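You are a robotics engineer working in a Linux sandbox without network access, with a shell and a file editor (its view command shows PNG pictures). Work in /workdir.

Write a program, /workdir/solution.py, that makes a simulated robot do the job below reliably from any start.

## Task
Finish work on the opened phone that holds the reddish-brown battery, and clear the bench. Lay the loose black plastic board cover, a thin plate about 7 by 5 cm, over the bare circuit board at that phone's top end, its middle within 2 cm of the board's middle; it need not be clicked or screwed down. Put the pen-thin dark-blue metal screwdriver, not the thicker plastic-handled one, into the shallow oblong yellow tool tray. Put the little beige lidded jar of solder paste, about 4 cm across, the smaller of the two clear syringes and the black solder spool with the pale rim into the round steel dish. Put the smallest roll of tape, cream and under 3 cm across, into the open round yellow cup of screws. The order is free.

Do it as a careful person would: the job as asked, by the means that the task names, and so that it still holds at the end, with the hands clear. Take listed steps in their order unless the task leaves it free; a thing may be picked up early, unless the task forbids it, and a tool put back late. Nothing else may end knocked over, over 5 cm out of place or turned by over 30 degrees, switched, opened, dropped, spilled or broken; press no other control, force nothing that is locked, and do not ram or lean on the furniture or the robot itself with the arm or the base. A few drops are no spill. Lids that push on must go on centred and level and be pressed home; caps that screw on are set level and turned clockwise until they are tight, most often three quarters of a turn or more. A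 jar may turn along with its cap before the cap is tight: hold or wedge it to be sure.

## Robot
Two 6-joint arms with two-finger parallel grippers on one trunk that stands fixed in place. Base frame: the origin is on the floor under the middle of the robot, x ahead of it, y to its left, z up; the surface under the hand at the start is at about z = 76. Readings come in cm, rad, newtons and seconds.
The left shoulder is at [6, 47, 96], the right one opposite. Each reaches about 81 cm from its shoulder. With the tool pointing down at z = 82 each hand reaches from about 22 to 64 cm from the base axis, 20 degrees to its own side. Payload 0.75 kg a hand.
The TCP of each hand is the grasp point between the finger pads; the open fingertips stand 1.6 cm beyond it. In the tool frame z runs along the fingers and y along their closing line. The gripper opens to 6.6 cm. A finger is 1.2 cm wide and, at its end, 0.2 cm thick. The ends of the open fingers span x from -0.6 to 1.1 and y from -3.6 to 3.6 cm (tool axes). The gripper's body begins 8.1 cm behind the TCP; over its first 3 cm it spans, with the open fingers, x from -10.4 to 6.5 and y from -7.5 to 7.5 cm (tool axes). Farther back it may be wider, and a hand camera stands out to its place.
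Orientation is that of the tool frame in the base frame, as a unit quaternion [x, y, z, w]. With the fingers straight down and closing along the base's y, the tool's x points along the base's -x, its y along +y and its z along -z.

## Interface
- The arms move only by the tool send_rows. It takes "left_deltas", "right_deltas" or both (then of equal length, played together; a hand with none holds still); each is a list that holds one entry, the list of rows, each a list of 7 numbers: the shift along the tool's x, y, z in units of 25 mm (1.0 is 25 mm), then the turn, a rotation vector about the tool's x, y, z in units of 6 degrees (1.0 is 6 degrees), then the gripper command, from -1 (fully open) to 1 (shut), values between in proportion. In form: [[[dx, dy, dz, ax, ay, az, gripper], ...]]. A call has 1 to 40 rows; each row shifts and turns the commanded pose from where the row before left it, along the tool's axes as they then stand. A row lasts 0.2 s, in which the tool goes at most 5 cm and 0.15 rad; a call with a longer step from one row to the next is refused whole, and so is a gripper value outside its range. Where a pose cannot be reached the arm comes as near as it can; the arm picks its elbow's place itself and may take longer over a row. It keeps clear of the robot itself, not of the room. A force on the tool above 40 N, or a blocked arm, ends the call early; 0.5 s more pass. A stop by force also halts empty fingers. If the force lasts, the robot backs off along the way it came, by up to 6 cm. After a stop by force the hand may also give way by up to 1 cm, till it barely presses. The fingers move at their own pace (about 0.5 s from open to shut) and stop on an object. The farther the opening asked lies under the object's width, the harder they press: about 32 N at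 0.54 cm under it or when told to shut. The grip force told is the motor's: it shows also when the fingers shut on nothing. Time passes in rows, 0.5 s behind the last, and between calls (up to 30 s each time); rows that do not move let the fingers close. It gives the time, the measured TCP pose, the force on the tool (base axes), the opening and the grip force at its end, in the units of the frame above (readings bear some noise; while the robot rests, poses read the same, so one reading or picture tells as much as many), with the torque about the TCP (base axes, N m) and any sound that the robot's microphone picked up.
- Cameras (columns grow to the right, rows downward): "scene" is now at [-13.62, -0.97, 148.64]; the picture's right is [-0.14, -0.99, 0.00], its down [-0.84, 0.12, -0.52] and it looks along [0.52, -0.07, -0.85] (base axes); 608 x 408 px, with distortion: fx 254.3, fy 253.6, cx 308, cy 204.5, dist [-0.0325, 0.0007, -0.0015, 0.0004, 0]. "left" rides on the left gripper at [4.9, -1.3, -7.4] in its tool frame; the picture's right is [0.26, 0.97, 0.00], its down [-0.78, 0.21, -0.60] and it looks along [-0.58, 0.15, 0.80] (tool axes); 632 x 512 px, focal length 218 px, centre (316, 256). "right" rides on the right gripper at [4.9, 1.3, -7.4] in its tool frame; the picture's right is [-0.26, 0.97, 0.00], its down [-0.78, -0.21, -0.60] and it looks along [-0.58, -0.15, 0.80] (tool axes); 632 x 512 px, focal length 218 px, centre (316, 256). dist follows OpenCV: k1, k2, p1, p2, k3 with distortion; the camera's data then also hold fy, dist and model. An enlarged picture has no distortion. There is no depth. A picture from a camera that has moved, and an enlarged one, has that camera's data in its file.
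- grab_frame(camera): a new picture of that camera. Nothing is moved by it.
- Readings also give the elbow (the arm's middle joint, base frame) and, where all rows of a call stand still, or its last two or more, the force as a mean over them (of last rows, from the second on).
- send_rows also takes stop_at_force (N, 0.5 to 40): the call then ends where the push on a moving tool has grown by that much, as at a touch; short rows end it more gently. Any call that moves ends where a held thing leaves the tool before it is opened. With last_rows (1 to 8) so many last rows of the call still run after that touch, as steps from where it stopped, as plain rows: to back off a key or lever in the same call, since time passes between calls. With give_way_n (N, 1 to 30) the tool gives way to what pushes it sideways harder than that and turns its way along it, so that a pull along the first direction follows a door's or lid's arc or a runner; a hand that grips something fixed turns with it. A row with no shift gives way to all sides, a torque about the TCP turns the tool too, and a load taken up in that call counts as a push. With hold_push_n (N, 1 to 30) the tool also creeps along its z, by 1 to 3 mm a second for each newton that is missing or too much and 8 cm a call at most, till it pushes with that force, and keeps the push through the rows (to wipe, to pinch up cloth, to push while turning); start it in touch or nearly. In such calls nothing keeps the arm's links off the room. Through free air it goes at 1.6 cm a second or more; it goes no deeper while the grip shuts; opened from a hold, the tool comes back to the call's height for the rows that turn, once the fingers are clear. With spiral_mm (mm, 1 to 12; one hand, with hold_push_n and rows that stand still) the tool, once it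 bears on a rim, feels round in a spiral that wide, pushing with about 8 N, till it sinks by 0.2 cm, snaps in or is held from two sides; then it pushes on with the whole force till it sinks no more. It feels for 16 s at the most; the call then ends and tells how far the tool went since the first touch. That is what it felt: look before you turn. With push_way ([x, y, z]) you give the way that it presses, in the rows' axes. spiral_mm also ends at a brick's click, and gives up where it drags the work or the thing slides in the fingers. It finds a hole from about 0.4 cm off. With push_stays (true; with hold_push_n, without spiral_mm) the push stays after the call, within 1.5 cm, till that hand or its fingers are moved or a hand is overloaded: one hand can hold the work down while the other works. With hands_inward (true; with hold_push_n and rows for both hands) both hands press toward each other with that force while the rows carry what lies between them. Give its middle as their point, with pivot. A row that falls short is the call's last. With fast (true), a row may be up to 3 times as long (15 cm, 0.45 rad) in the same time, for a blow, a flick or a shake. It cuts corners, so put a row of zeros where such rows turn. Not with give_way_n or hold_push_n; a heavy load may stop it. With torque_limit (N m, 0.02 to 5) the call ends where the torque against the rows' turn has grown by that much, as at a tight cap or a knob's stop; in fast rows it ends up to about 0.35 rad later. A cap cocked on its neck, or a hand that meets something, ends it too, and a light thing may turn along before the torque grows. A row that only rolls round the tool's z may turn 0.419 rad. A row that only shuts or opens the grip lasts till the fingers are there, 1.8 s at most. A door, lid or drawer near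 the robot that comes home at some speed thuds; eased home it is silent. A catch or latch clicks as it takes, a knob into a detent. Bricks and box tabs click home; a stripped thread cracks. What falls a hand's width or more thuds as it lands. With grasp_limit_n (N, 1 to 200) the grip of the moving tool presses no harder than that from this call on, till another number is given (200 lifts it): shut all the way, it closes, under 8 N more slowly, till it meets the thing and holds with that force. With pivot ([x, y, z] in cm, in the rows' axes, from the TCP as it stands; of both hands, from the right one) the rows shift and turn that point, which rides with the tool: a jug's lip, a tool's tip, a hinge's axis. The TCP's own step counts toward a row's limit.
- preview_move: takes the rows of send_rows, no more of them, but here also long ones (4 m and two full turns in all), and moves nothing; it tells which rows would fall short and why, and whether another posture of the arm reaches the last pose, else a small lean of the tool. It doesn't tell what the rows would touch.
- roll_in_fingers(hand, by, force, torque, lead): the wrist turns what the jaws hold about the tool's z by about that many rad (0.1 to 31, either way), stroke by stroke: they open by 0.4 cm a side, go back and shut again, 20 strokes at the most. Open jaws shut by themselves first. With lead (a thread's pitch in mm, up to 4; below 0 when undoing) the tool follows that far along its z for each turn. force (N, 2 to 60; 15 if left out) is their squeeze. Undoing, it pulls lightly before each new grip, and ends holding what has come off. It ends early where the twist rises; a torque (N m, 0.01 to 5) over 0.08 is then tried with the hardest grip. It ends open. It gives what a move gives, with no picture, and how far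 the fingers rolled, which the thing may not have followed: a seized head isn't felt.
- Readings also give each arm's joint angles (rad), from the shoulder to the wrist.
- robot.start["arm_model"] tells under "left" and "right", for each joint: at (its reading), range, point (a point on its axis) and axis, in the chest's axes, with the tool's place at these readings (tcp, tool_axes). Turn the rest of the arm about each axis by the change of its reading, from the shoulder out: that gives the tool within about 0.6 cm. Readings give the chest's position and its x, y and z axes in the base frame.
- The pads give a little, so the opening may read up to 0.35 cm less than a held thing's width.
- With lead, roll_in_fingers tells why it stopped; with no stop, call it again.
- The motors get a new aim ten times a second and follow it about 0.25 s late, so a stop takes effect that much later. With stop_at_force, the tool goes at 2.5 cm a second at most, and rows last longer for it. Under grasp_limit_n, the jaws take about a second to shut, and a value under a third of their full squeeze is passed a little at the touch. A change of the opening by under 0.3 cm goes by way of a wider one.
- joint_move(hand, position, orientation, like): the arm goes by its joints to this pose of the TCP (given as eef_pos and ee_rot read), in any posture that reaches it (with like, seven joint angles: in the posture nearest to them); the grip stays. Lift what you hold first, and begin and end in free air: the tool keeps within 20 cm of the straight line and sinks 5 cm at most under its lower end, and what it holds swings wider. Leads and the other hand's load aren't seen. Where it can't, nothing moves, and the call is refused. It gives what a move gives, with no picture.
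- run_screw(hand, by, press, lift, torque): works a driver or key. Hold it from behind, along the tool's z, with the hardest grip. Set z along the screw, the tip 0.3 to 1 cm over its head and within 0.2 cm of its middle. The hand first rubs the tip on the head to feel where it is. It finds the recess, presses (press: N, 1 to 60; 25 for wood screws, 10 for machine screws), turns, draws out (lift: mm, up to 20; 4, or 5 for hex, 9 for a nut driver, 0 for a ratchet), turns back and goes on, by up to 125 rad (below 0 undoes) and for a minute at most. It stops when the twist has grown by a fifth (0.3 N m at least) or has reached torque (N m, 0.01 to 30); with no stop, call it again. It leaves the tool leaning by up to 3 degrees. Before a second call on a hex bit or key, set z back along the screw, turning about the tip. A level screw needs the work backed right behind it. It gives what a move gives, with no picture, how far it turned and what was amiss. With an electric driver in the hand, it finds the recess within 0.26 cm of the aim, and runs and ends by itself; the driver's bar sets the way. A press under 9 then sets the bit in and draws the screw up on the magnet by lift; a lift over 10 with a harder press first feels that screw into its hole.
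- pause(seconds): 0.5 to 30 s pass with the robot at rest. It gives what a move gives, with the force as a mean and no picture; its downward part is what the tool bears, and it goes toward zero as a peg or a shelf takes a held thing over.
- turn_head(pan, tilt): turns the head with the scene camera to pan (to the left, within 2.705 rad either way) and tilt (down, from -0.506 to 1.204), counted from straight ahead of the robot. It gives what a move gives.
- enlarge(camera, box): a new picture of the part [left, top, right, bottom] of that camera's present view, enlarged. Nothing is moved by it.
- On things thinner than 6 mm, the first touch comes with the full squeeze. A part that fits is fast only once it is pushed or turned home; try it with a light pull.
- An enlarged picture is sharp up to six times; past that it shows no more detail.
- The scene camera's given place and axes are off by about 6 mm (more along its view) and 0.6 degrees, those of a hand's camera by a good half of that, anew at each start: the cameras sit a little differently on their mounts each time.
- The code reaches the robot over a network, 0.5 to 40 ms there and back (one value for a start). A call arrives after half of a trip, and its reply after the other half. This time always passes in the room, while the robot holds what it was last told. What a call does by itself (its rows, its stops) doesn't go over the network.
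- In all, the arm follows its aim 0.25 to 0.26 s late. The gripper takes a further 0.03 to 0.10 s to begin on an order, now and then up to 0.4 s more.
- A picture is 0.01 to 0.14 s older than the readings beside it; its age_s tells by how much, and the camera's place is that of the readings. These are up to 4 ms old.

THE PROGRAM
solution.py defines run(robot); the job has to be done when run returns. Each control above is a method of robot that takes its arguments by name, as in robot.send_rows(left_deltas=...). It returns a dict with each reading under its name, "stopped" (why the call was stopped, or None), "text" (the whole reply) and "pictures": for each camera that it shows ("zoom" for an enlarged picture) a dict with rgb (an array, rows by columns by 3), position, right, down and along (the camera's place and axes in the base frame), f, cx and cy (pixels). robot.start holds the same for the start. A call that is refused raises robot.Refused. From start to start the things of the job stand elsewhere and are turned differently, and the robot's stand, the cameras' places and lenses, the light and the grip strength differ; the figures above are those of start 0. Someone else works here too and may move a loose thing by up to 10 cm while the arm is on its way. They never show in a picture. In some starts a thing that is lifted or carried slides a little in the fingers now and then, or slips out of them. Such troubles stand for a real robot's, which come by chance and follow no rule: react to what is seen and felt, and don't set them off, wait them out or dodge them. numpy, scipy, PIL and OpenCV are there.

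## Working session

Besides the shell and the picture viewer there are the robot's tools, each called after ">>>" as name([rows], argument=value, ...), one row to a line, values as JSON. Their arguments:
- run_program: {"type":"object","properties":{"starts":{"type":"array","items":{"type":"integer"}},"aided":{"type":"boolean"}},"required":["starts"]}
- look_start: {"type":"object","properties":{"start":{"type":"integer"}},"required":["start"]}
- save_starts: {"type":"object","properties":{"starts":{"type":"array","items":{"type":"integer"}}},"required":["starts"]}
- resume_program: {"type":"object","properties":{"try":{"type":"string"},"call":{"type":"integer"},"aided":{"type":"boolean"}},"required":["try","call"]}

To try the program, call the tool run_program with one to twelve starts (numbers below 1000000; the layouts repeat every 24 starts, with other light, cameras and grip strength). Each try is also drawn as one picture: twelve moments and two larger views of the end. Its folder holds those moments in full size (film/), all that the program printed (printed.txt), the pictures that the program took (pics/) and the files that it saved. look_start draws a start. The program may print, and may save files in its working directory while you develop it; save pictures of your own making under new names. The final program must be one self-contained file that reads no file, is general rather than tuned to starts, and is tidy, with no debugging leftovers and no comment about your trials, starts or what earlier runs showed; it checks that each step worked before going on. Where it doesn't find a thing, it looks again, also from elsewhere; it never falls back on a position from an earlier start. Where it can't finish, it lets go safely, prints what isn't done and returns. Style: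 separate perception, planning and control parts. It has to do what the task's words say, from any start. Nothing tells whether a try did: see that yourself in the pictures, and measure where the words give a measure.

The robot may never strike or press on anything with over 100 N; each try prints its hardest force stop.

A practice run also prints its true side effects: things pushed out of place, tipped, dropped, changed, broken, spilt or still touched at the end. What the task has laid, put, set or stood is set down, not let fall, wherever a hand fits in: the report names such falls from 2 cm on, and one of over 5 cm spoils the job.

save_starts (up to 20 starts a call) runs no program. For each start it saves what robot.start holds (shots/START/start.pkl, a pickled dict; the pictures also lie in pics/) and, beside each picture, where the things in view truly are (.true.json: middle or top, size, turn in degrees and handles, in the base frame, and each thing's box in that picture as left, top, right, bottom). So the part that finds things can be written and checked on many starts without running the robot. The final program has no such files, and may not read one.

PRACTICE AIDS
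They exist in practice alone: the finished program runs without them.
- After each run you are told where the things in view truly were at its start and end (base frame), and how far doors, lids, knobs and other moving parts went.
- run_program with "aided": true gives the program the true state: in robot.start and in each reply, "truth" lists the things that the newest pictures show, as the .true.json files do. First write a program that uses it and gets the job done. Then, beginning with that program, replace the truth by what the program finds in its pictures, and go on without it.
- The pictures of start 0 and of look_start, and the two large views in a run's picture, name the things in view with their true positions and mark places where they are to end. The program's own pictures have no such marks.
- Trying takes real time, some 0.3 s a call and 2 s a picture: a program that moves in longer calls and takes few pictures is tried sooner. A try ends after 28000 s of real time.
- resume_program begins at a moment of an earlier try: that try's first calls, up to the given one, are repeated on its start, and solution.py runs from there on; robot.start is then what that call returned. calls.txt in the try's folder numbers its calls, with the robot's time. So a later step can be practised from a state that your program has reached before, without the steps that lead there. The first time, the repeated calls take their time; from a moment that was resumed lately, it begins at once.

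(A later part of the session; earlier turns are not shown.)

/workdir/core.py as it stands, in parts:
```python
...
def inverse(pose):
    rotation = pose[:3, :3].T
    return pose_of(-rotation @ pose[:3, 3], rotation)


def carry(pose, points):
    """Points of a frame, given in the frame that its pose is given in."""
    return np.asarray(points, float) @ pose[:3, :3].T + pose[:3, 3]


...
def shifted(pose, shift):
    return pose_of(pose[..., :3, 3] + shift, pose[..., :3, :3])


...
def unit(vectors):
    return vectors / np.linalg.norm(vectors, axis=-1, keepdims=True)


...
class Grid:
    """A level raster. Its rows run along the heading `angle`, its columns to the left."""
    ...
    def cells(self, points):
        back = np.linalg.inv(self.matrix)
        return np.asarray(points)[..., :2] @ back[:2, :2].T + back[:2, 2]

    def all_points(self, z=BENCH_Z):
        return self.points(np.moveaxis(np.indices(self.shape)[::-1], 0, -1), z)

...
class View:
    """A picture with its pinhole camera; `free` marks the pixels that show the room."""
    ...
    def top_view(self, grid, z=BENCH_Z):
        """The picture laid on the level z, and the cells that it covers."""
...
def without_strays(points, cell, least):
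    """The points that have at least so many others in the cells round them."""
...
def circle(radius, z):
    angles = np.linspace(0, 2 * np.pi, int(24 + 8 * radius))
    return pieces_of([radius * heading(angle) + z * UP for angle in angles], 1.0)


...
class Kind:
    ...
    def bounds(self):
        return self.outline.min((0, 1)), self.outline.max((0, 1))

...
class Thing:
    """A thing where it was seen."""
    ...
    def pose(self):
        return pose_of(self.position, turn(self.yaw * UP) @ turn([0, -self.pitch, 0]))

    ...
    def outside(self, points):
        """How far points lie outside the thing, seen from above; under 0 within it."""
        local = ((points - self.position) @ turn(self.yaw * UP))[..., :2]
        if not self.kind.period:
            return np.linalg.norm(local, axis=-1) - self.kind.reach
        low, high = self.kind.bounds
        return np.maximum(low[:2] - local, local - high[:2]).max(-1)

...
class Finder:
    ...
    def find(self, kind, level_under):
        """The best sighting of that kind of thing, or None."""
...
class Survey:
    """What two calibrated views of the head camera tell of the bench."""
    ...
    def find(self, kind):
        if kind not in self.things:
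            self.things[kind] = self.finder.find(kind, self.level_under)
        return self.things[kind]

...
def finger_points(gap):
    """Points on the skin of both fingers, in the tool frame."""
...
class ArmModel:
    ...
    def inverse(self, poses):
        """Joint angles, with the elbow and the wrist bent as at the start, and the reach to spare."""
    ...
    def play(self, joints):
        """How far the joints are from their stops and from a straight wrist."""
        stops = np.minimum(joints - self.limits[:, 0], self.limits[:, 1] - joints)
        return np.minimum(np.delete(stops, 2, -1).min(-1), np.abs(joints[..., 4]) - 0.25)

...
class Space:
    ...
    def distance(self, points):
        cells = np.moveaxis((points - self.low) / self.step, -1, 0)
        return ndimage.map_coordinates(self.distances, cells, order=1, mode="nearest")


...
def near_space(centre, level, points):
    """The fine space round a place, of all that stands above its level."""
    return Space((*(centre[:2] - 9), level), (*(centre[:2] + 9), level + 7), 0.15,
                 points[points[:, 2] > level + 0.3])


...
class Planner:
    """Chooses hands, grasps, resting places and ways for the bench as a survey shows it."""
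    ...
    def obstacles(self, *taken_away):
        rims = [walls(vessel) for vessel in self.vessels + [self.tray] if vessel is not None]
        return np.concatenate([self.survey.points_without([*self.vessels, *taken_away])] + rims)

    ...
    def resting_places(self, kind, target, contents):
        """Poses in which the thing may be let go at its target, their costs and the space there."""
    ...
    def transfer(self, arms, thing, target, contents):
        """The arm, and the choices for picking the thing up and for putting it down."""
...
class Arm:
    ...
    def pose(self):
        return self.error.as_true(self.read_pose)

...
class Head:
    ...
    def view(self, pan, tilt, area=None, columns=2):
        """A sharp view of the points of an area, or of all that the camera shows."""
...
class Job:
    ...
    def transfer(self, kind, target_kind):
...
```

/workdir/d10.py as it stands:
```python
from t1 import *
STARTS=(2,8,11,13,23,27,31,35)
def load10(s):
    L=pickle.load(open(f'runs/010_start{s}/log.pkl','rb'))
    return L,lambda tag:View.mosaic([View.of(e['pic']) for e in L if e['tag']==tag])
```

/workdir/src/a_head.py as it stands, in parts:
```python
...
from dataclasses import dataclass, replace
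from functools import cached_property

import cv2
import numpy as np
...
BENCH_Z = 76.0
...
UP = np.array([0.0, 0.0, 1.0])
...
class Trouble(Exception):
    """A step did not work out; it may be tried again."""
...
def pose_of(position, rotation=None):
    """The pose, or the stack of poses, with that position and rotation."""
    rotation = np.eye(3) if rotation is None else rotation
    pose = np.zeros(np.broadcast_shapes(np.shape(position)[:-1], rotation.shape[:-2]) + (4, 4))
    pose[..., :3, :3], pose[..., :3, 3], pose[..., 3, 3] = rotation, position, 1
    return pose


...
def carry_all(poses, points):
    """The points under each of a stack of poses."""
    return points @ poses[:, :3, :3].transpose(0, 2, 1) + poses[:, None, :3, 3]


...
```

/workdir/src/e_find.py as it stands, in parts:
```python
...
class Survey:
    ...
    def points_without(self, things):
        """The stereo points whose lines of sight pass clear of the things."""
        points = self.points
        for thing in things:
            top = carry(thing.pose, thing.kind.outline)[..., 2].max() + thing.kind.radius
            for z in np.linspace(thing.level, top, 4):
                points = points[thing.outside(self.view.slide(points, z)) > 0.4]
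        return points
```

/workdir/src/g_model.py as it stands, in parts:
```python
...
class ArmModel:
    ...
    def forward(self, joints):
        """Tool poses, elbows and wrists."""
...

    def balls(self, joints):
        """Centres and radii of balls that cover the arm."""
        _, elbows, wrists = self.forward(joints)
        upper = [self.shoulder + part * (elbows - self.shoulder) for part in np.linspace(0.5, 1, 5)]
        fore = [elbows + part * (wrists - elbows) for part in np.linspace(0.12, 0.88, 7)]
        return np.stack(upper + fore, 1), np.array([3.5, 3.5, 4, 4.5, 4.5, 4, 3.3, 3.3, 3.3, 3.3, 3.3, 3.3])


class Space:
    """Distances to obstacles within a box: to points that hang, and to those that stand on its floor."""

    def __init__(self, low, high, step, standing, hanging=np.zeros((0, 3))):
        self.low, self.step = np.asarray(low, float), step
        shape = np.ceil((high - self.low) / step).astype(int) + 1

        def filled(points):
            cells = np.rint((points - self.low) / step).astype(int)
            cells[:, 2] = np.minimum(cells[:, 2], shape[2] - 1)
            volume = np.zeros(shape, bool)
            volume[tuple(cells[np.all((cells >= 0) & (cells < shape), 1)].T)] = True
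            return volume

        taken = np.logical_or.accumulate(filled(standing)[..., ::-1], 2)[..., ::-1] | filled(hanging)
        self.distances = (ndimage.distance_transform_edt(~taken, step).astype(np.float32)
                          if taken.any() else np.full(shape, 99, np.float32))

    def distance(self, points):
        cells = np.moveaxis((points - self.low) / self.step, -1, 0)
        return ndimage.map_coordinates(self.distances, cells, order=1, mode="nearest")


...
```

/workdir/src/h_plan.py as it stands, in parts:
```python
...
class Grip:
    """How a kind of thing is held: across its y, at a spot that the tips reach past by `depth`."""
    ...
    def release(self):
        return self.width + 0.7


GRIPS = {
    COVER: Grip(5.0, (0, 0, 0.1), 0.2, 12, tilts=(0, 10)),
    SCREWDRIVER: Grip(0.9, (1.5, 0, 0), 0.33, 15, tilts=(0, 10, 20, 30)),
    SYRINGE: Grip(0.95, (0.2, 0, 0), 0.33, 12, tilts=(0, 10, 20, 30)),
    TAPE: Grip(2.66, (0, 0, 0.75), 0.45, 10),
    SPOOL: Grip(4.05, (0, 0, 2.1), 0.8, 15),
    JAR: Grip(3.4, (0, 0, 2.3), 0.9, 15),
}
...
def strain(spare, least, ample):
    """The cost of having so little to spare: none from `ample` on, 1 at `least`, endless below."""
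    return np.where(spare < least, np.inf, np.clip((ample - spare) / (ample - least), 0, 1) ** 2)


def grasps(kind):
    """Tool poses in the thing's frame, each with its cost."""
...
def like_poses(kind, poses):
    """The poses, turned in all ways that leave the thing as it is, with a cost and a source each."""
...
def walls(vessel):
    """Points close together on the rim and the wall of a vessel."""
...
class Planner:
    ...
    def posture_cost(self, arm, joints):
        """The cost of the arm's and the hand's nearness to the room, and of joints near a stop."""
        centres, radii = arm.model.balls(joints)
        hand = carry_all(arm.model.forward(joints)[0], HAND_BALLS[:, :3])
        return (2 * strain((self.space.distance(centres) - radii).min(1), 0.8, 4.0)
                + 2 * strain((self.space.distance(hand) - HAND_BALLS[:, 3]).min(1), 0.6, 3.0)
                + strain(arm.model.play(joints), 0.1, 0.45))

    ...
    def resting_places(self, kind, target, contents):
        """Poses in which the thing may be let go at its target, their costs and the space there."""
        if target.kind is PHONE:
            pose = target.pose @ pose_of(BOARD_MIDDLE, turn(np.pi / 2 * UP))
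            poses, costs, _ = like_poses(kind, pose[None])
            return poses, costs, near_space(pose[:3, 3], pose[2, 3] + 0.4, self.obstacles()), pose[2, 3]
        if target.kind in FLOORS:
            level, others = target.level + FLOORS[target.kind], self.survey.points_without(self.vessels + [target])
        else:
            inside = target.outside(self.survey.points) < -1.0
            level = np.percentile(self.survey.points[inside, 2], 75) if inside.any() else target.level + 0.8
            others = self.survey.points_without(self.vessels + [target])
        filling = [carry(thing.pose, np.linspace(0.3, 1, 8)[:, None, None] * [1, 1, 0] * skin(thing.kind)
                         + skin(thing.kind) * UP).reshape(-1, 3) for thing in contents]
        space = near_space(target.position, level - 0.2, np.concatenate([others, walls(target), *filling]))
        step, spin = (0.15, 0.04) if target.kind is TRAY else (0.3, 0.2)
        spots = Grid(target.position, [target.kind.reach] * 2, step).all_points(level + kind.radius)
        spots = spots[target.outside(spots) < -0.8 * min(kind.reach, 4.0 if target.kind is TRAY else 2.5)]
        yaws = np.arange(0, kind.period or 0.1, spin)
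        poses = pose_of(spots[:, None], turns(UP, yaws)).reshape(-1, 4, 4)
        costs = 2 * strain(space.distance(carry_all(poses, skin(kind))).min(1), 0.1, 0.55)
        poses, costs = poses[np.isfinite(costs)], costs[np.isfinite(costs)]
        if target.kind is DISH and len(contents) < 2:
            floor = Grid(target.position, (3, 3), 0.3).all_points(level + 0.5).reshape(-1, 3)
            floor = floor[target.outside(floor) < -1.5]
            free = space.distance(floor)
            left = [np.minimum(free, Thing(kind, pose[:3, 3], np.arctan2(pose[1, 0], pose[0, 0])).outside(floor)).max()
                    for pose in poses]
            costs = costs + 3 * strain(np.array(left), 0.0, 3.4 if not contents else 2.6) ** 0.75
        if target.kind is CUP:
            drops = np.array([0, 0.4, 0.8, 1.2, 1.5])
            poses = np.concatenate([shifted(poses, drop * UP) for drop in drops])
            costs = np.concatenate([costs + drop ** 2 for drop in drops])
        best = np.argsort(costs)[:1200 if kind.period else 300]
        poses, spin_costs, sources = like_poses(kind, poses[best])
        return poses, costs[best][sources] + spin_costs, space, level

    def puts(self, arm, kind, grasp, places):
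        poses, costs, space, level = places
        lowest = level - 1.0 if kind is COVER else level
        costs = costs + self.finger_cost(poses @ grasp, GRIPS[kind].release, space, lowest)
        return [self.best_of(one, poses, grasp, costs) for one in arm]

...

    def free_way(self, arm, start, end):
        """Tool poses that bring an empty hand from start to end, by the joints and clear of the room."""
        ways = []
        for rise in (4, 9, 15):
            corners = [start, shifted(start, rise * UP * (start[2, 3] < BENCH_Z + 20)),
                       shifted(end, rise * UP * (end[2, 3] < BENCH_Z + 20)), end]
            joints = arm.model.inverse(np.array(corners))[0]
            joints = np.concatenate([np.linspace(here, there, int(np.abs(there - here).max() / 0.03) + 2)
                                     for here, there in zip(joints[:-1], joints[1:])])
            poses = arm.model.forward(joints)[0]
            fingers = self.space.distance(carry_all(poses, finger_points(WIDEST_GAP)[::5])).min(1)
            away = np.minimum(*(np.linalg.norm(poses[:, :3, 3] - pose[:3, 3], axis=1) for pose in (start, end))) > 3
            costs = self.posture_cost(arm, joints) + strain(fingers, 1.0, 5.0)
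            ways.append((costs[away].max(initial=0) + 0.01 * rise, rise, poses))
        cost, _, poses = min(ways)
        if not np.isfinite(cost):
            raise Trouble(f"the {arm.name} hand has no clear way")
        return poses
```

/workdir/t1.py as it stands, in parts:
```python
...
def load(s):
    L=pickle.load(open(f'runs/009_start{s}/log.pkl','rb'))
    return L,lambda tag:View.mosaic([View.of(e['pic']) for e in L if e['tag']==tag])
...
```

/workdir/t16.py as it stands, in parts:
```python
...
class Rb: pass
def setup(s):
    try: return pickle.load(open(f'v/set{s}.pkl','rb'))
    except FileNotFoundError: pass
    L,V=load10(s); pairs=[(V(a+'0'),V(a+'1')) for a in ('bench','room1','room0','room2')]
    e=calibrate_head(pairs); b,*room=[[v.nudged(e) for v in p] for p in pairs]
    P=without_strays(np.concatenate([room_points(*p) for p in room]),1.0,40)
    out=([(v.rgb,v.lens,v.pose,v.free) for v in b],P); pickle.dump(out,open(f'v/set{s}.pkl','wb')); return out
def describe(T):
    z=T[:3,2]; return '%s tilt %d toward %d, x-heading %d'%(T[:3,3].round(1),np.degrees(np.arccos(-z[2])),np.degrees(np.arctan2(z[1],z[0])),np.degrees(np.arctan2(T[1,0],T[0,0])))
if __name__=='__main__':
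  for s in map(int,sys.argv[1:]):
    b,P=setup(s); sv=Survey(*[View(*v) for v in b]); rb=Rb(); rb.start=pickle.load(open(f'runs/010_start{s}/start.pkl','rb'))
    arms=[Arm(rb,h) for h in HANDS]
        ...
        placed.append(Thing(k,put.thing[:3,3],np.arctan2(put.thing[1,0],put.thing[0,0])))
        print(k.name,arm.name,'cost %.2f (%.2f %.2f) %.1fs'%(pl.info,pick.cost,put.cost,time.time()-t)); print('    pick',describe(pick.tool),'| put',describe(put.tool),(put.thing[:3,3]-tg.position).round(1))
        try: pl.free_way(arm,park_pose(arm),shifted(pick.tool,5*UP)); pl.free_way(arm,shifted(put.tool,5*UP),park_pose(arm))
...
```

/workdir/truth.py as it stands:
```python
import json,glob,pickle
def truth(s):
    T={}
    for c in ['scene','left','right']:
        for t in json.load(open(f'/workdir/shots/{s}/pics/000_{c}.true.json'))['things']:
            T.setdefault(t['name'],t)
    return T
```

View /workdir/v/a.png

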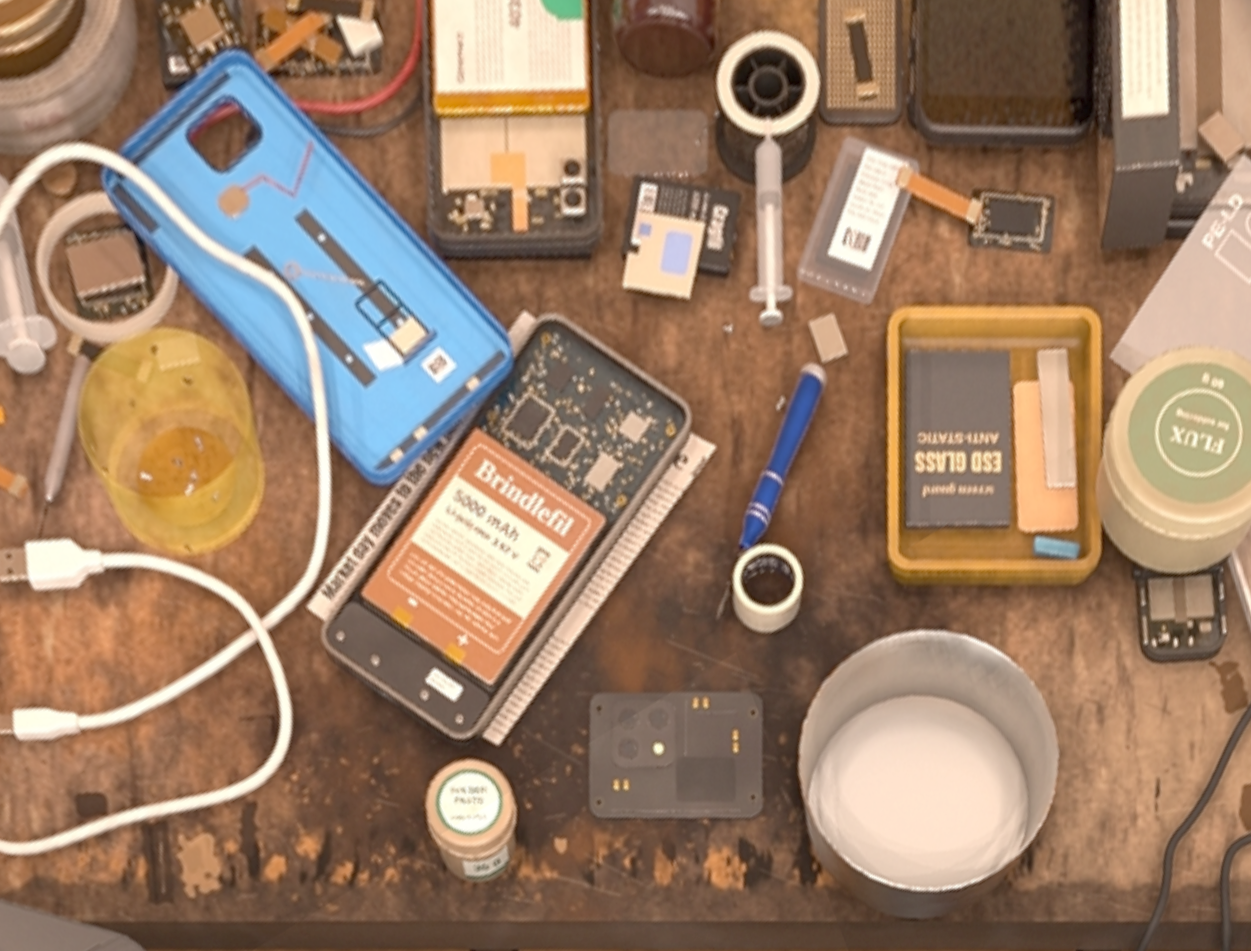

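```bash
cd /workdir; python3 - <<'E'
import re
p='src/g_model.py'; s=open(p).read()
old=s[s.index('    def balls(self, joints):'):s.index('class Space:')]
new='''    def balls(self, joints):
        """Centres and radii of balls that cover the arm, which has a corner behind its elbow."""
        _, elbows, wrists = self.forward(joints)
        upper, fore = elbows - self.shoulder, wrists - elbows
        corners = elbows + 5.9 * unit(np.cross(upper, np.cross(upper, fore))) - 1.2 * unit(upper)
        centres = [self.shoulder + part * (corners - self.shoulder) for part in (0.6, 0.73, 0.86, 1)]
        centres += [elbows + part * fore for part in np.linspace(0, 0.88, 8)]
        return np.stack(centres, 1), np.array([2.5, 2.5, 2.5, 3.5, 4.3, 3.2, 2.5, 2.5, 2.5, 2.8, 3.3, 3.3])


'''
s=s.replace(old,new); open(p,'w').write(s)
E
python3 t16.py 2 27 23
```

```text
start 2 1.677863359451294
board cover left cost 0.16 (0.00 0.10) 1.2s
    pick [30.   3.6 77.4] tilt 0 toward 0, x-heading 90 | put [42.8  7.5 78.4] tilt 0 toward 0, x-heading 55 [ 4.2 -2.9  0.9]
screwdriver right cost 3.34 (2.92 0.42) 3.9s
    pick [41.2 -0.1 77.5] tilt 19 toward -21, x-heading -21 | put [42.4 -9.1 78.4] tilt 19 toward -36, x-heading -36 [0.  0.  1.4]
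small tape roll left cost 7.29 (3.51 3.54) 1.6s
    pick [36.2  0.5 77.9] tilt 33 toward -35, x-heading 144 | put [41.8 24.  79.4] tilt 33 toward 36, x-heading -144 [0.9 0.6 1.5]
small syringe right cost 1.24 (0.91 0.26) 5.1s
    pick [50.2 -0.1 78.7] tilt 26 toward 51, x-heading -177 | put [29.2 -7.2 77.9] tilt 0 toward 0, x-heading -145 [ 0.9 -1.8  0.7]
solder spool right cost 2.65 (1.26 1.23) 2.4s
    pick [54.9  0.3 78.9] tilt 33 toward 48, x-heading -131 | put [27.9 -4.3 79.1] tilt 33 toward 108, x-heading -71 [0.  1.5 0.2]
no hand can bring the solder paste jar to the steel dish
start 27 1.6961421966552734
board cover right cost 2.17 (1.11 0.11) 1.3s
    pick [29.9 -6.1 77.5] tilt 10 toward -89, x-heading 90 | put [42.8 -2.2 78.4] tilt 10 toward 54, x-heading -125 [ 4.2 -2.9  0.9]
screwdriver right cost 1.43 (1.06 0.36) 4.8s
    pick [ 41.2 -10.1  77.7] tilt 10 toward -22, x-heading -22 | put [ 42.4 -19.1  78.3] tilt 10 toward -36, x-heading -36 [0.  0.  1.1]
small tape roll right cost 8.00 (2.74 4.83) 3.9s
    pick [36.  -9.4 77.8] tilt 39 toward -35, x-heading 144 | put [40.8 13.4 79.6] tilt 39 toward 60, x-heading -119 [0.  0.  1.8]
small syringe right cost 0.43 (0.11 0.26) 5.4s
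    pick [49.9 -9.9 78.8] tilt 21 toward 30, x-heading -176 | put [ 28.4 -16.9  77.9] tilt 0 toward 0, x-heading -145 [ 0.9 -1.8  0.7]
solder spool right cost 1.33 (0.43 0.79) 3.0s
    pick [54.9 -9.5 78.9] tilt 20 toward 60, x-heading -120 | put [ 27.1 -13.8  79.1] tilt 20 toward 108, x-heading -72 [0.  1.5 0.2]
no hand can bring the solder paste jar to the steel dish
start 23 1.7968993186950684
board cover right cost 5.27 (2.08 2.23) 1.4s
    pick [29.8 -1.  77.5] tilt 10 toward -89, x-heading 90 | put [42.9  3.  78.4] tilt 10 toward 55, x-heading -124 [ 4.2 -2.9  0.9]
screwdriver right cost 1.95 (1.58 0.36) 4.5s
    pick [41.2 -5.  77.6] tilt 10 toward -22, x-heading -22 | put [ 42.4 -14.1  78.4] tilt 10 toward -36, x-heading -36 [0.  0.  1.2]
small tape roll left cost 6.85 (1.66 5.02) 4.1s
    pick [35.5 -4.3 77.6] tilt 26 toward -23, x-heading -23 | put [40.4 18.3 79.1] tilt 26 toward 36, x-heading 36 [0.  0.  1.5]
small syringe right cost 0.48 (0.16 0.26) 5.6s
    pick [50.  -4.8 78.8] tilt 20 toward 31, x-heading -177 | put [ 29.  -14.9  77.9] tilt 0 toward 0, x-heading -145 [ 0.9 -1.8  0.7]
solder spool right cost 1.56 (0.45 0.94) 2.7s
    pick [54.8 -4.6 78.9] tilt 27 toward 48, x-heading -131 | put [ 27.4 -11.6  79.1] tilt 27 toward 108, x-heading -71 [-0.3  1.8  0.2]
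no hand can bring the solder paste jar to the steel dish
```

```bash
cd /workdir; cat > t19.py <<'E'
from t16 import *
def explain(pl,arm,T,gap,space,lowest):
    P=carry(T,finger_points(gap)); d=space.distance(P); i=d.argmin()
    q,sp=arm.model.inverse(T[None]); C,R=arm.model.balls(q); a=(pl.space.distance(C)-R)[0]; H=carry(T,HAND_BALLS[:,:3]); h=pl.space.distance(H)-HAND_BALLS[:,3]
    return 'finger %.2f at %s low %.2f | arm %.1f #%d hand %.1f #%d play %.2f spare %.1f q %s'%(d.min(),P[i].round(1),P[:,2].min()-lowest,a.min(),a.argmin(),h.min(),h.argmin(),arm.model.play(q)[0],sp[0],q[0].round(2))
if __name__=='__main__':
  for s in map(int,sys.argv[1:]):
    b,P=setup(s); sv=Survey(*[View(*v) for v in b]); rb=Rb(); rb.start=pickle.load(open(f'runs/010_start{s}/start.pkl','rb'))
    arms=[Arm(rb,h) for h in HANDS]
    pl=Planner(sv,P); print('start',s); placed=[]
    for k,d in STEPS:
        th,tg=sv.find(k),sv.find(d); t=time.time(); con=[o for o in placed if tg.outside(o.position)<0]
        try: arm,pick,put=pl.transfer(arms,th,tg,con)
        except Trouble as e: print(e); continue
        placed.append(Thing(k,put.thing[:3,3],np.arctan2(put.thing[1,0],put.thing[0,0])))
        print(k.name,arm.name,'cost %.2f (%.2f %.2f) %.1fs'%(pl.info,pick.cost,put.cost,time.time()-t))
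        print('    pick',describe(pick.tool)); print('      ',explain(pl,arm,pick.tool,GRIPS[k].opening,near_space(th.position,th.level,pl.obstacles(th)),th.level))
        _,_,sp,lv=pl.resting_places(k,tg,con)
        print('    put',describe(put.tool),(put.thing[:3,3]-tg.position).round(1)); print('      ',explain(pl,arm,put.tool,GRIPS[k].release,sp,lv))
E
python3 t19.py 2 23
```

```text
start 2
board cover left cost 0.16 (0.00 0.10) 1.0s
    pick [30.   3.6 77.4] tilt 0 toward 0, x-heading 90
       finger 1.44 at [33.9  4.9 77.2] low -0.10 | arm 7.9 #0 hand 4.7 #5 play 0.48 spare 11.0 q [ 1.07  0.74  1.42 -0.    0.98 -0.5 ]
    put [42.8  7.5 78.4] tilt 0 toward 0, x-heading 55 [ 4.2 -2.9  0.9]
       finger 3.10 at [46.9  6.6 79.2] low -0.10 | arm 3.6 #5 hand 5.8 #5 play 0.35 spare 6.5 q [ 0.82  0.87  1.13 -0.    1.14 -1.36]
screwdriver right cost 3.34 (2.92 0.42) 4.4s
    pick [41.2 -0.1 77.5] tilt 19 toward -21, x-heading -21
       finger 0.15 at [40.9 -1.2 76.3] low 0.02 | arm 14.3 #11 hand 3.5 #8 play 0.18 spare 3.3 q [ 1.04  1.04  0.86 -0.37  1.21 -1.59]
    put [42.4 -9.1 78.4] tilt 19 toward -36, x-heading -36 [0.  0.  1.4]
       finger 1.46 at [ 41.7 -11.6  81.8] low 0.02 | arm 14.5 #11 hand 3.1 #8 play 0.40 spare 8.4 q [ 0.94  0.83  1.26 -0.4   1.09 -1.37]
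small tape roll left cost 7.29 (3.51 3.54) 1.8s
    pick [36.2  0.5 77.9] tilt 33 toward -35, x-heading 144
       finger 0.13 at [35.2 -1.6 76.3] low 0.05 | arm 8.3 #0 hand 2.7 #5 play 0.12 spare 15.1 q [ 1.08  0.69  1.64 -0.72  0.37  1.08]
    put [41.8 24.  79.4] tilt 33 toward 36, x-heading -144 [0.9 0.6 1.5]
       finger 0.22 at [42.  20.8 79.2] low 1.25 | arm 3.0 #4 hand 1.9 #8 play 0.58 spare 20.7 q [ 0.83  0.53  1.9  -0.82  0.83  2.06]
small syringe right cost 1.24 (0.91 0.26) 4.8s
    pick [50.2 -0.1 78.7] tilt 26 toward 51, x-heading -177
       finger 0.39 at [49.9 -1.  76.6] low 0.58 | arm 12.9 #10 hand 3.2 #0 play 0.27 spare 5.2 q [0.8  0.95 1.03 0.07 0.69 0.67]
    put [29.2 -7.2 77.9] tilt 0 toward 0, x-heading -145 [ 0.9 -1.8  0.7]
       finger 0.54 at [31.4 -8.1 79.3] low 0.17 | arm 14.8 #4 hand 3.9 #6 play 0.58 spare 14.5 q [1.04 0.64 1.61 0.   0.9  0.44]
solder spool right cost 2.65 (1.26 1.23) 2.3s
    pick [54.9  0.3 78.9] tilt 33 toward 48, x-heading -131
       finger 0.50 at [52.7  2.3 77.1] low 1.10 | arm 11.6 #10 hand 3.3 #5 play 0.18 spare 3.4 q [ 0.76  1.05  0.87  0.07  0.65 -0.13]
    put [27.9 -4.3 79.1] tilt 33 toward 108, x-heading -71 [0.  1.5 0.2]
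       finger 0.54 at [32.3 -5.8 79.9] low 1.10 | arm 14.0 #11 hand 1.6 #6 play 0.34 spare 19.6 q [ 0.91  0.56  1.85  0.94  0.59 -1.74]
no hand can bring the solder paste jar to the steel dish
start 23
board cover right cost 5.27 (2.08 2.23) 1.3s
    pick [29.8 -1.  77.5] tilt 10 toward -89, x-heading 90
       finger 0.20 at [33.4 -0.9 76.3] low -0.20 | arm 12.9 #7 hand 3.6 #5 play 0.30 spare 5.7 q [ 1.12  0.92  1.07 -0.08  1.31  2.71]
    put [42.9  3.  78.4] tilt 10 toward 55, x-heading -124 [ 4.2 -2.9  0.9]
       finger 3.71 at [46.4  1.5 78.8] low -0.20 | arm 14.0 #4 hand 6.4 #6 play 0.13 spare 1.9 q [ 0.93  1.09  0.7   0.01  1.18 -0.03]
screwdriver right cost 1.95 (1.58 0.36) 4.7s
    pick [41.2 -5.  77.6] tilt 10 toward -22, x-heading -22
       finger 0.19 at [42.8 -4.4 76.3] low 0.09 | arm 16.4 #11 hand 6.5 #8 play 0.34 spare 6.7 q [ 0.93  0.88  1.15 -0.19  1.08 -1.74]
    put [ 42.4 -14.1  78.4] tilt 10 toward -36, x-heading -36 [0.  0.  1.2]
       finger 1.47 at [ 42.6 -15.8  77.8] low 0.09 | arm 14.9 #11 hand 4.1 #4 play 0.52 spare 12.0 q [ 0.81  0.7   1.48 -0.21  0.95 -1.57]
small tape roll left cost 6.85 (1.66 5.02) 5.6s
    pick [35.5 -4.3 77.6] tilt 26 toward -23, x-heading -23
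       finger 0.21 at [36.9 -2.6 76.1] low 0.12 | arm 7.5 #3 hand 2.7 #8 play 0.36 spare 8.5 q [ 1.15  0.86  1.27 -0.48  0.71 -2.09]
    put [40.4 18.3 79.1] tilt 26 toward 36, x-heading 36 [0.  0.  1.5]
       finger 0.15 at [40.8 15.3 79.3] low 1.32 | arm 1.1 #4 hand 2.3 #5 play 0.63 spare 17.1 q [ 0.9   0.59  1.74 -0.62  0.89 -1.2 ]
small syringe right cost 0.48 (0.16 0.26) 5.3s
    pick [50.  -4.8 78.8] tilt 20 toward 31, x-heading -177
       finger 0.71 at [50.2 -6.  77. ] low 0.79 | arm 15.5 #10 hand 4.9 #5 play 0.34 spare 6.5 q [ 0.79  0.88  1.13 -0.12  0.77  0.79]
    put [ 29.  -14.9  77.9] tilt 0 toward 0, x-heading -145 [ 0.9 -1.8  0.7]
       finger 0.54 at [ 31.3 -15.8  79.3] low 0.17 | arm 13.0 #11 hand 3.9 #6 play 0.50 spare 21.0 q [0.95 0.48 1.92 0.   0.75 0.35]
solder spool right cost 1.56 (0.45 0.94) 3.3s
    pick [54.8 -4.6 78.9] tilt 27 toward 48, x-heading -131
       finger 0.67 at [56.9 -6.6 77.1] low 1.11 | arm 13.4 #10 hand 3.0 #9 play 0.26 spare 4.9 q [ 0.7   0.96  1.01  0.1   0.71 -0.2 ]
    put [ 27.4 -11.6  79.1] tilt 27 toward 108, x-heading -71 [-0.3  1.8  0.2]
       finger 0.64 at [ 30.2 -10.   79.7] low 1.11 | arm 15.0 #11 hand 2.2 #5 play 0.31 spare 24.5 q [ 0.83  0.43  2.06  0.83  0.56 -1.75]
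no hand can bring the solder paste jar to the steel dish
```

```bash
cd /workdir; cat > t20.py <<'E'
from t16 import *
ims=[]
for s in (2,23):
    b,P=setup(s); sv=Survey(*[View(*v) for v in b]); pl=Planner(sv,P)
    c=sv.find(TAPE).position+[0,1,0]
    g=Grid(c,(11,8),0.025)
    rgb,_=sv.view.top_view(g,76.); im=(255*(rgb/255.)**.7).astype(np.uint8)[...,::-1].copy()
    O=pl.obstacles(*[sv.find(k) for k in (COVER,SCREWDRIVER,TAPE)]); O=O[O[:,2]>76.25]
    col=cv2.applyColorMap(np.clip((O[:,2]-76)/1.5*255,0,255).astype(np.uint8)[:,None],cv2.COLORMAP_TURBO)[:,0]
    for u,k in zip(np.rint(g.cells(O)).astype(int),col): cv2.circle(im,tuple(map(int,u)),1,tuple(map(int,k)),-1)
    ims.append(im[::-1,::-1])
cv2.imwrite('v/a.png',np.hstack(ims))
E
python3 t20.py
```

```text
(no output)
```

View /workdir/v/a.png

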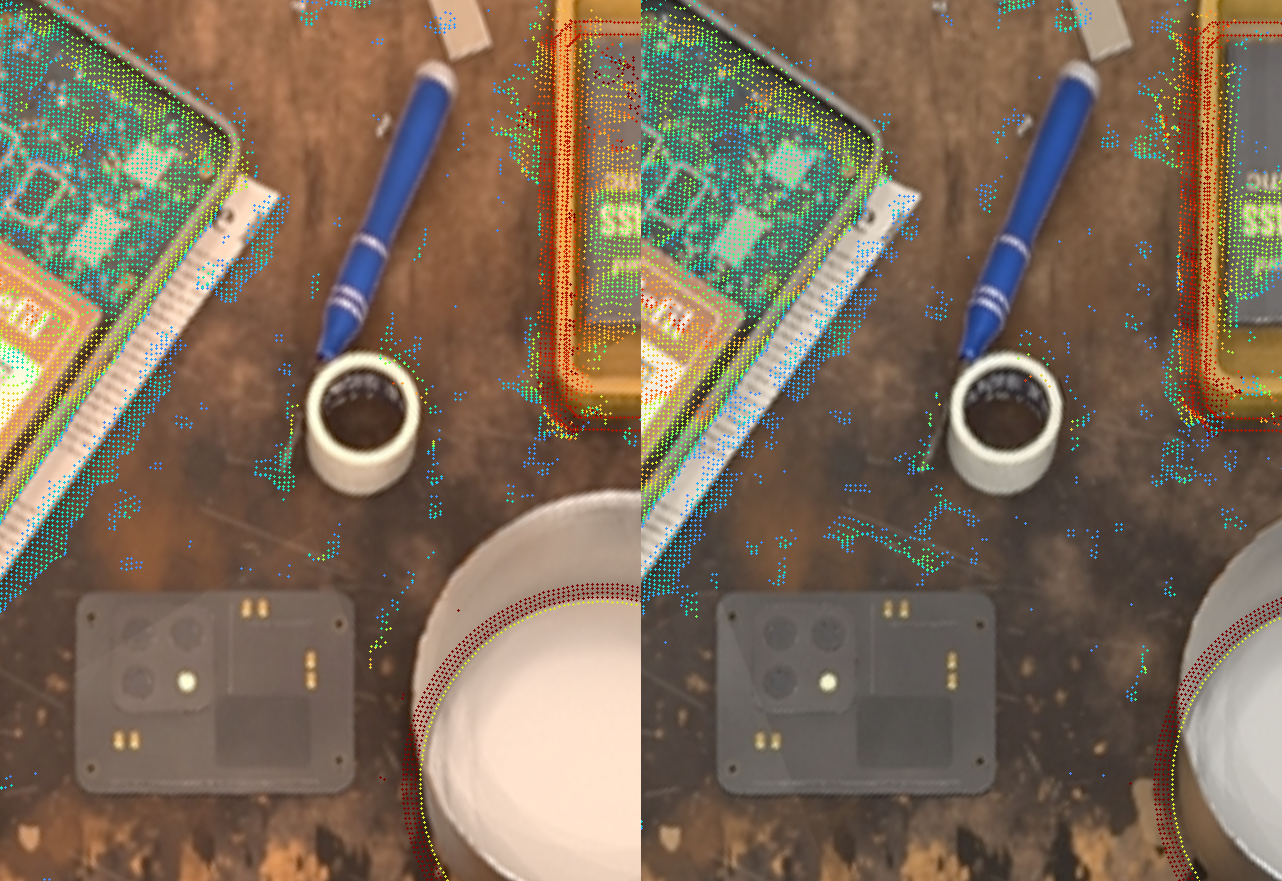

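```bash
cd /workdir; python3 - <<'E'
def sub(p,a,b):
    s=open(p).read(); assert a in s,(p,a); open(p,'w').write(s.replace(a,b))
sub('src/e_find.py','''        """The stereo points whose lines of sight pass clear of the things."""
        points = self.points
''','''        """The stereo points above the bench whose lines of sight pass clear of the things."""
        points = self.points[self.points[:, 2] > BENCH_Z + 0.4]
''')
sub('src/e_find.py','''> 0.4]
        return points
''','''> 0.5]
        return without_strays(points, 0.3, 24)
''')
p='src/h_plan.py'
sub(p,"return self.width + 0.7","return self.width + 0.55")
sub(p,"TAPE: Grip(2.66, (0, 0, 0.75), 0.45, 10)","TAPE: Grip(2.66, (0, 0, 0.85), 0.4, 10)")
sub(p,"SPOOL: Grip(4.05, (0, 0, 2.1), 0.8, 15)","SPOOL: Grip(4.05, (0, 0, 2.1), 0.65, 15)")
sub(p,"JAR: Grip(3.4, (0, 0, 2.3), 0.9, 15)","JAR: Grip(3.4, (0, 0, 2.4), 0.6, 15)")
sub(p,'''            costs = costs + 3 * strain(np.array(left), 0.0, 3.4 if not contents else 2.6) ** 0.75
''','''            needed = 1.75 if contents else 2.5
            costs = costs + 2 * strain(np.array(left), needed, needed + 0.5)
''')
sub(p,'''        if target.kind is CUP:
            drops = np.array([0, 0.4, 0.8, 1.2, 1.5])
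            poses = np.concatenate([shifted(poses, drop * UP) for drop in drops])
            costs = np.concatenate([costs + drop ** 2 for drop in drops])
        best = np.argsort(costs)[:1200 if kind.period else 300]
        poses, spin_costs, sources = like_poses(kind, poses[best])
        return poses, costs[best][sources] + spin_costs, space, level
''','''        best = np.argsort(costs)[:1200 if kind.period else 300]
        poses, costs = poses[best], costs[best]
        if target.kind is CUP:
            drops = np.array([0, 0.4, 0.8, 1.2])
            poses = np.concatenate([shifted(poses, drop * UP) for drop in drops])
            costs = np.concatenate([costs + drop ** 2 for drop in drops])
        poses, spin_costs, sources = like_poses(kind, poses)
        return poses, costs[sources] + spin_costs, space, level
''')
sub(p,'''        space = near_space(target.position, level - 0.2, np.concatenate([others, walls(target), *filling]))
''','''        if target.kind in FLOORS:
            around = Grid(target.position, (7, 7), 0.12).all_points(target.level + target.kind.bounds[1][2])
            filling.append(around[np.abs(target.outside(around) - 0.8) < 0.8])
        space = near_space(target.position, level - 0.2, np.concatenate([others, walls(target), *filling]))
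''')
E
cat > t21.py <<'E'
from t19 import *
for s in map(int,sys.argv[1:]):
    b,P=setup(s); sv=Survey(*[View(*v) for v in b]); rb=Rb(); rb.start=pickle.load(open(f'runs/010_start{s}/start.pkl','rb'))
    arms=[Arm(rb,h) for h in HANDS]; pl=Planner(sv,P); print('start',s)
    tg=sv.find(CUP); places=pl.resting_places(TAPE,tg,[])
    for g,c in grasps(TAPE):
        for arm,puts in zip(arms,pl.puts(arms,TAPE,g,places)):
            if puts: put=puts[0]; print(arm.name,'%.2f'%put.cost,describe(put.tool),(put.thing[:3,3]-tg.position).round(1),explain(pl,arm,put.tool,GRIPS[TAPE].release,places[2],places[3]))
E
python3 t21.py 2 23 27
```

```text
start 2
left 3.54 [41.7 23.7 79.5] tilt 38 toward 24, x-heading -156 [0.9 0.3 1.5] finger 0.12 at [40.8 20.2 79.5] low 1.36 | arm 3.7 #4 hand 3.1 #8 play 0.50 spare 23.3 q [ 0.87  0.51  2.01 -1.1   0.75  2.17]
left 3.19 [41.8 23.8 79.5] tilt 32 toward 24, x-heading -156 [0.9 0.3 1.5] finger 0.23 at [41.2 20.7 79.4] low 1.39 | arm 2.7 #4 hand 2.1 #8 play 0.44 spare 22.7 q [ 0.82  0.48  1.99 -0.93  0.69  1.98]
left 3.26 [41.9 23.8 79.1] tilt 26 toward 24, x-heading -156 [0.9 0.3 1.1] finger 0.25 at [41.  20.4 79.7] low 1.02 | arm 1.8 #4 hand 1.3 #8 play 0.41 spare 22.1 q [ 0.77  0.48  1.96 -0.76  0.66  1.79]
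left 4.66 [41.4 23.6 79.6] tilt 19 toward 24, x-heading -156 [0.3 0.  1.5] finger 0.36 at [41.1 20.8 79.3] low 1.47 | arm 1.1 #4 hand 0.9 #8 play 0.42 spare 21.3 q [ 0.73  0.46  1.93 -0.52  0.67  1.55]
left 3.01 [41.3 23.8 78.9] tilt 20 toward 72, x-heading 72 [0.3 0.9 1.1] finger 0.26 at [43.3 21.7 79.3] low 1.10 | arm 1.6 #4 hand 2.7 #5 play 0.62 spare 16.1 q [ 0.73  0.6   1.69 -0.37  1.03 -0.93]
left 3.11 [41.2 23.7 79.2] tilt 27 toward 72, x-heading 71 [0.3 0.9 1.5] finger 0.22 at [43.3 21.6 79.5] low 1.47 | arm 2.9 #3 hand 3.5 #8 play 0.58 spare 15.1 q [ 0.78  0.64  1.64 -0.47  1.13 -0.85]
left 3.21 [41.2 23.6 79.1] tilt 33 toward 72, x-heading 71 [0.3 0.9 1.5] finger 0.17 at [43.2 21.5 79.2] low 1.44 | arm 3.4 #3 hand 2.9 #8 play 0.53 spare 14.2 q [ 0.81  0.69  1.59 -0.54  1.22 -0.79]
start 23
left 4.68 [41.3 19.  79.5] tilt 39 toward 48, x-heading -132 [0.6 0.6 1.5] finger 0.12 at [37.7 19.2 79.5] low 1.36 | arm 2.4 #4 hand 1.8 #8 play 0.52 spare 14.6 q [ 0.95  0.7   1.61 -0.75  1.13  2.22]
left 5.69 [41.6 19.2 79.5] tilt 33 toward 36, x-heading -144 [0.9 0.6 1.5] finger 0.27 at [41.7 16.  79.4] low 1.39 | arm 1.2 #4 hand 0.9 #8 play 0.61 spare 17.1 q [ 0.91  0.61  1.73 -0.75  0.93  2.03]
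left 4.37 [41.  18.7 79.1] tilt 32 toward 48, x-heading 48 [0.6 0.6 1.5] finger 0.14 at [42.  15.9 79.2] low 1.44 | arm 1.7 #4 hand 2.6 #5 play 0.55 spare 14.8 q [ 0.92  0.67  1.62 -0.66  1.07 -0.99]
start 27
left 5.66 [41.5 13.8 79.5] tilt 38 toward 24, x-heading -156 [0.9 0.3 1.5] finger 0.12 at [40.6 10.4 79.5] low 1.36 | arm 1.1 #4 hand 1.7 #8 play 0.54 spare 15.4 q [ 1.01  0.68  1.65 -0.89  0.93  2.03]
right 6.13 [41.3 14.  79.5] tilt 39 toward 48, x-heading -132 [0.6 0.6 1.5] finger 0.12 at [37.8 14.2 79.5] low 1.36 | arm 13.8 #10 hand 1.9 #8 play 0.10 spare 2.3 q [ 1.09  1.12  0.75 -0.27  0.63  0.42]
```

```bash
cd /workdir; python3 - <<'E'
def sub(p,a,b):
    s=open(p).read(); assert a in s,(p,a); open(p,'w').write(s.replace(a,b))
p='src/h_plan.py'
sub(p,'''np.array([0, 0.4, 0.8, 1.2])''','''np.array([0, 0.45, 0.9, 1.35])''')
sub(p,'''costs + drop ** 2 for''','''costs + 0.6 * drop ** 2 for''')
s=open(p).read()
s=s[:s.index('    def free_way(')]+'''    def free_way(self, arm, start, end):
        """Tool poses that bring an empty hand from start to end, by the joints and clear of the room."""
        lower = min(start, end, key=lambda pose: pose[2, 3])
        detours = [[]] + [[pose_of((PLATE_FRONT + 10, y, BENCH_Z + 16), lower[:3, :3])] for y in (-10, 0, 10)]
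        ways = []
        for rise, detour in product((2, 5, 10, 15), detours):
            first, last = (shifted(pose, rise * UP * (pose[2, 3] < BENCH_Z + 20)) for pose in (start, end))
            joints = arm.model.inverse(np.array([start, first, *detour, last, end]))[0]
            joints = np.concatenate([np.linspace(here, there, int(np.abs(there - here).max() / 0.03) + 2)
                                     for here, there in zip(joints[:-1], joints[1:])])
            poses = arm.model.forward(joints)[0]
            fingers = self.space.distance(carry_all(poses, finger_points(WIDEST_GAP)[::5])).min(1)
            away = np.minimum(*(np.linalg.norm(poses[:, :3, 3] - pose[:3, 3], axis=1) for pose in (start, end))) > 2
            costs = self.posture_cost(arm, joints) + strain(fingers, 1.0, 5.0)
            ways.append((costs[away].max(initial=0) + 0.003 * len(poses), poses))
        cost, poses = min(ways, key=lambda way: way[0])
        if not np.isfinite(cost):
            raise Trouble(f"the {arm.name} hand has no clear way")
        return poses


'''
open(p,'w').write(s)
sub('src/a_head.py','from functools import cached_property\n','from functools import cached_property\nfrom itertools import product\n')
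E
python3 t16.py 2 27 23
```

```text
start 2 1.6297860145568848
board cover left cost 0.16 (0.00 0.10) 0.9s
    pick [30.   3.6 77.4] tilt 0 toward 0, x-heading 90 | put [42.8  7.5 78.4] tilt 0 toward 0, x-heading 55 [ 4.2 -2.9  0.9]
screwdriver right cost 0.82 (0.49 0.17) 4.0s
    pick [42.2 -0.7 77.7] tilt 9 toward 68, x-heading 158 | put [43.2 -7.5 78.6] tilt 0 toward 0, x-heading -143 [0.  0.  1.4]
small tape roll left cost 2.82 (0.18 2.40) 4.3s
    pick [35.7  0.5 77.8] tilt 19 toward -11, x-heading -11 | put [41.1 23.6 79.5] tilt 20 toward 60, x-heading 60 [0.3 0.6 1.6]
small syringe right cost 0.80 (0.52 0.21) 4.2s
    pick [50.2 -0.1 78.7] tilt 26 toward 51, x-heading -177 | put [29.1 -7.4 77.9] tilt 9 toward -67, x-heading -157 [ 0.9 -2.1  0.7]
solder spool right cost 2.42 (1.11 0.78) 2.0s
    pick [54.8  0.2 79. ] tilt 33 toward 48, x-heading -131 | put [26.2 -5.5 79.2] tilt 32 toward 156, x-heading -23 [-1.8  0.3  0.2]
solder paste jar right cost 0.70 (0.30 0.30) 1.5s
    pick [26.5 12.  79.4] tilt 19 toward 72, x-heading -108 | put [29.9 -4.5 79.6] tilt 19 toward 24, x-heading -156 [2.1 1.2 0.2]
start 27 1.2890229225158691
board cover right cost 0.65 (0.50 0.09) 0.9s
    pick [29.9 -5.9 77.5] tilt 10 toward 90, x-heading -89 | put [42.8 -2.2 78.4] tilt 10 toward 54, x-heading -125 [ 4.2 -2.9  0.9]
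screwdriver right cost 0.28 (0.02 0.10) 4.5s
    pick [ 42.1 -10.4  77.8] tilt 0 toward -22, x-heading 157 | put [ 43.1 -17.5  78.3] tilt 0 toward 0, x-heading -143 [0.  0.  1.1]
small tape roll left cost 5.82 (0.86 4.80) 4.9s
    pick [35.9 -9.4 78. ] tilt 39 toward -35, x-heading 144 | put [41.5 13.8 79.6] tilt 38 toward 24, x-heading -156 [0.9 0.3 1.6]
small syringe right cost 0.27 (0.02 0.21) 5.3s
    pick [49.9 -9.7 78.9] tilt 19 toward 3, x-heading -176 | put [ 28.4 -17.1  77.9] tilt 9 toward -67, x-heading -157 [ 0.9 -2.1  0.7]
solder spool right cost 1.16 (0.38 0.36) 3.1s
    pick [54.8 -9.6 79.1] tilt 20 toward 60, x-heading -120 | put [ 25.3 -15.1  79.2] tilt 19 toward 156, x-heading -23 [-1.8  0.3  0.2]
solder paste jar right cost 0.50 (0.03 0.41) 1.9s
    pick [26.5  2.2 79.4] tilt 10 toward 60, x-heading -120 | put [ 29.4 -14.1  79.5] tilt 9 toward 24, x-heading -156 [2.1 1.2 0.2]
start 23 1.7593836784362793
board cover right cost 2.89 (0.60 2.23) 1.3s
    pick [29.8 -0.8 77.5] tilt 10 toward 90, x-heading -89 | put [42.9  3.  78.4] tilt 10 toward 55, x-heading -124 [ 4.2 -2.9  0.9]
screwdriver right cost 0.42 (0.16 0.10) 5.2s
    pick [42.1 -5.4 77.7] tilt 0 toward 0, x-heading 157 | put [ 43.1 -12.4  78.5] tilt 0 toward 0, x-heading -143 [0.  0.  1.2]
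small tape roll left cost 4.51 (0.49 3.86) 5.3s
    pick [35.4 -4.2 77.6] tilt 32 toward -23, x-heading -23 | put [41.2 18.8 79.3] tilt 32 toward 36, x-heading 36 [0.9 0.6 1.6]
small syringe right cost 0.41 (0.16 0.21) 4.0s
    pick [50.  -4.8 78.8] tilt 20 toward 31, x-heading -177 | put [ 29.  -15.1  77.9] tilt 9 toward -67, x-heading -157 [ 0.9 -2.1  0.7]
solder spool right cost 1.50 (0.54 0.42) 2.1s
    pick [54.7 -4.6 79.1] tilt 27 toward 60, x-heading -120 | put [ 25.7 -13.1  79.2] tilt 26 toward 168, x-heading -11 [-2.1  0.3  0.2]
solder paste jar right cost 0.18 (0.10 0.06) 1.8s
    pick [26.5  7.2 79.4] tilt 10 toward 60, x-heading -120 | put [ 29.6 -11.8  79.5] tilt 10 toward 36, x-heading -144 [1.8 1.5 0.2]
```

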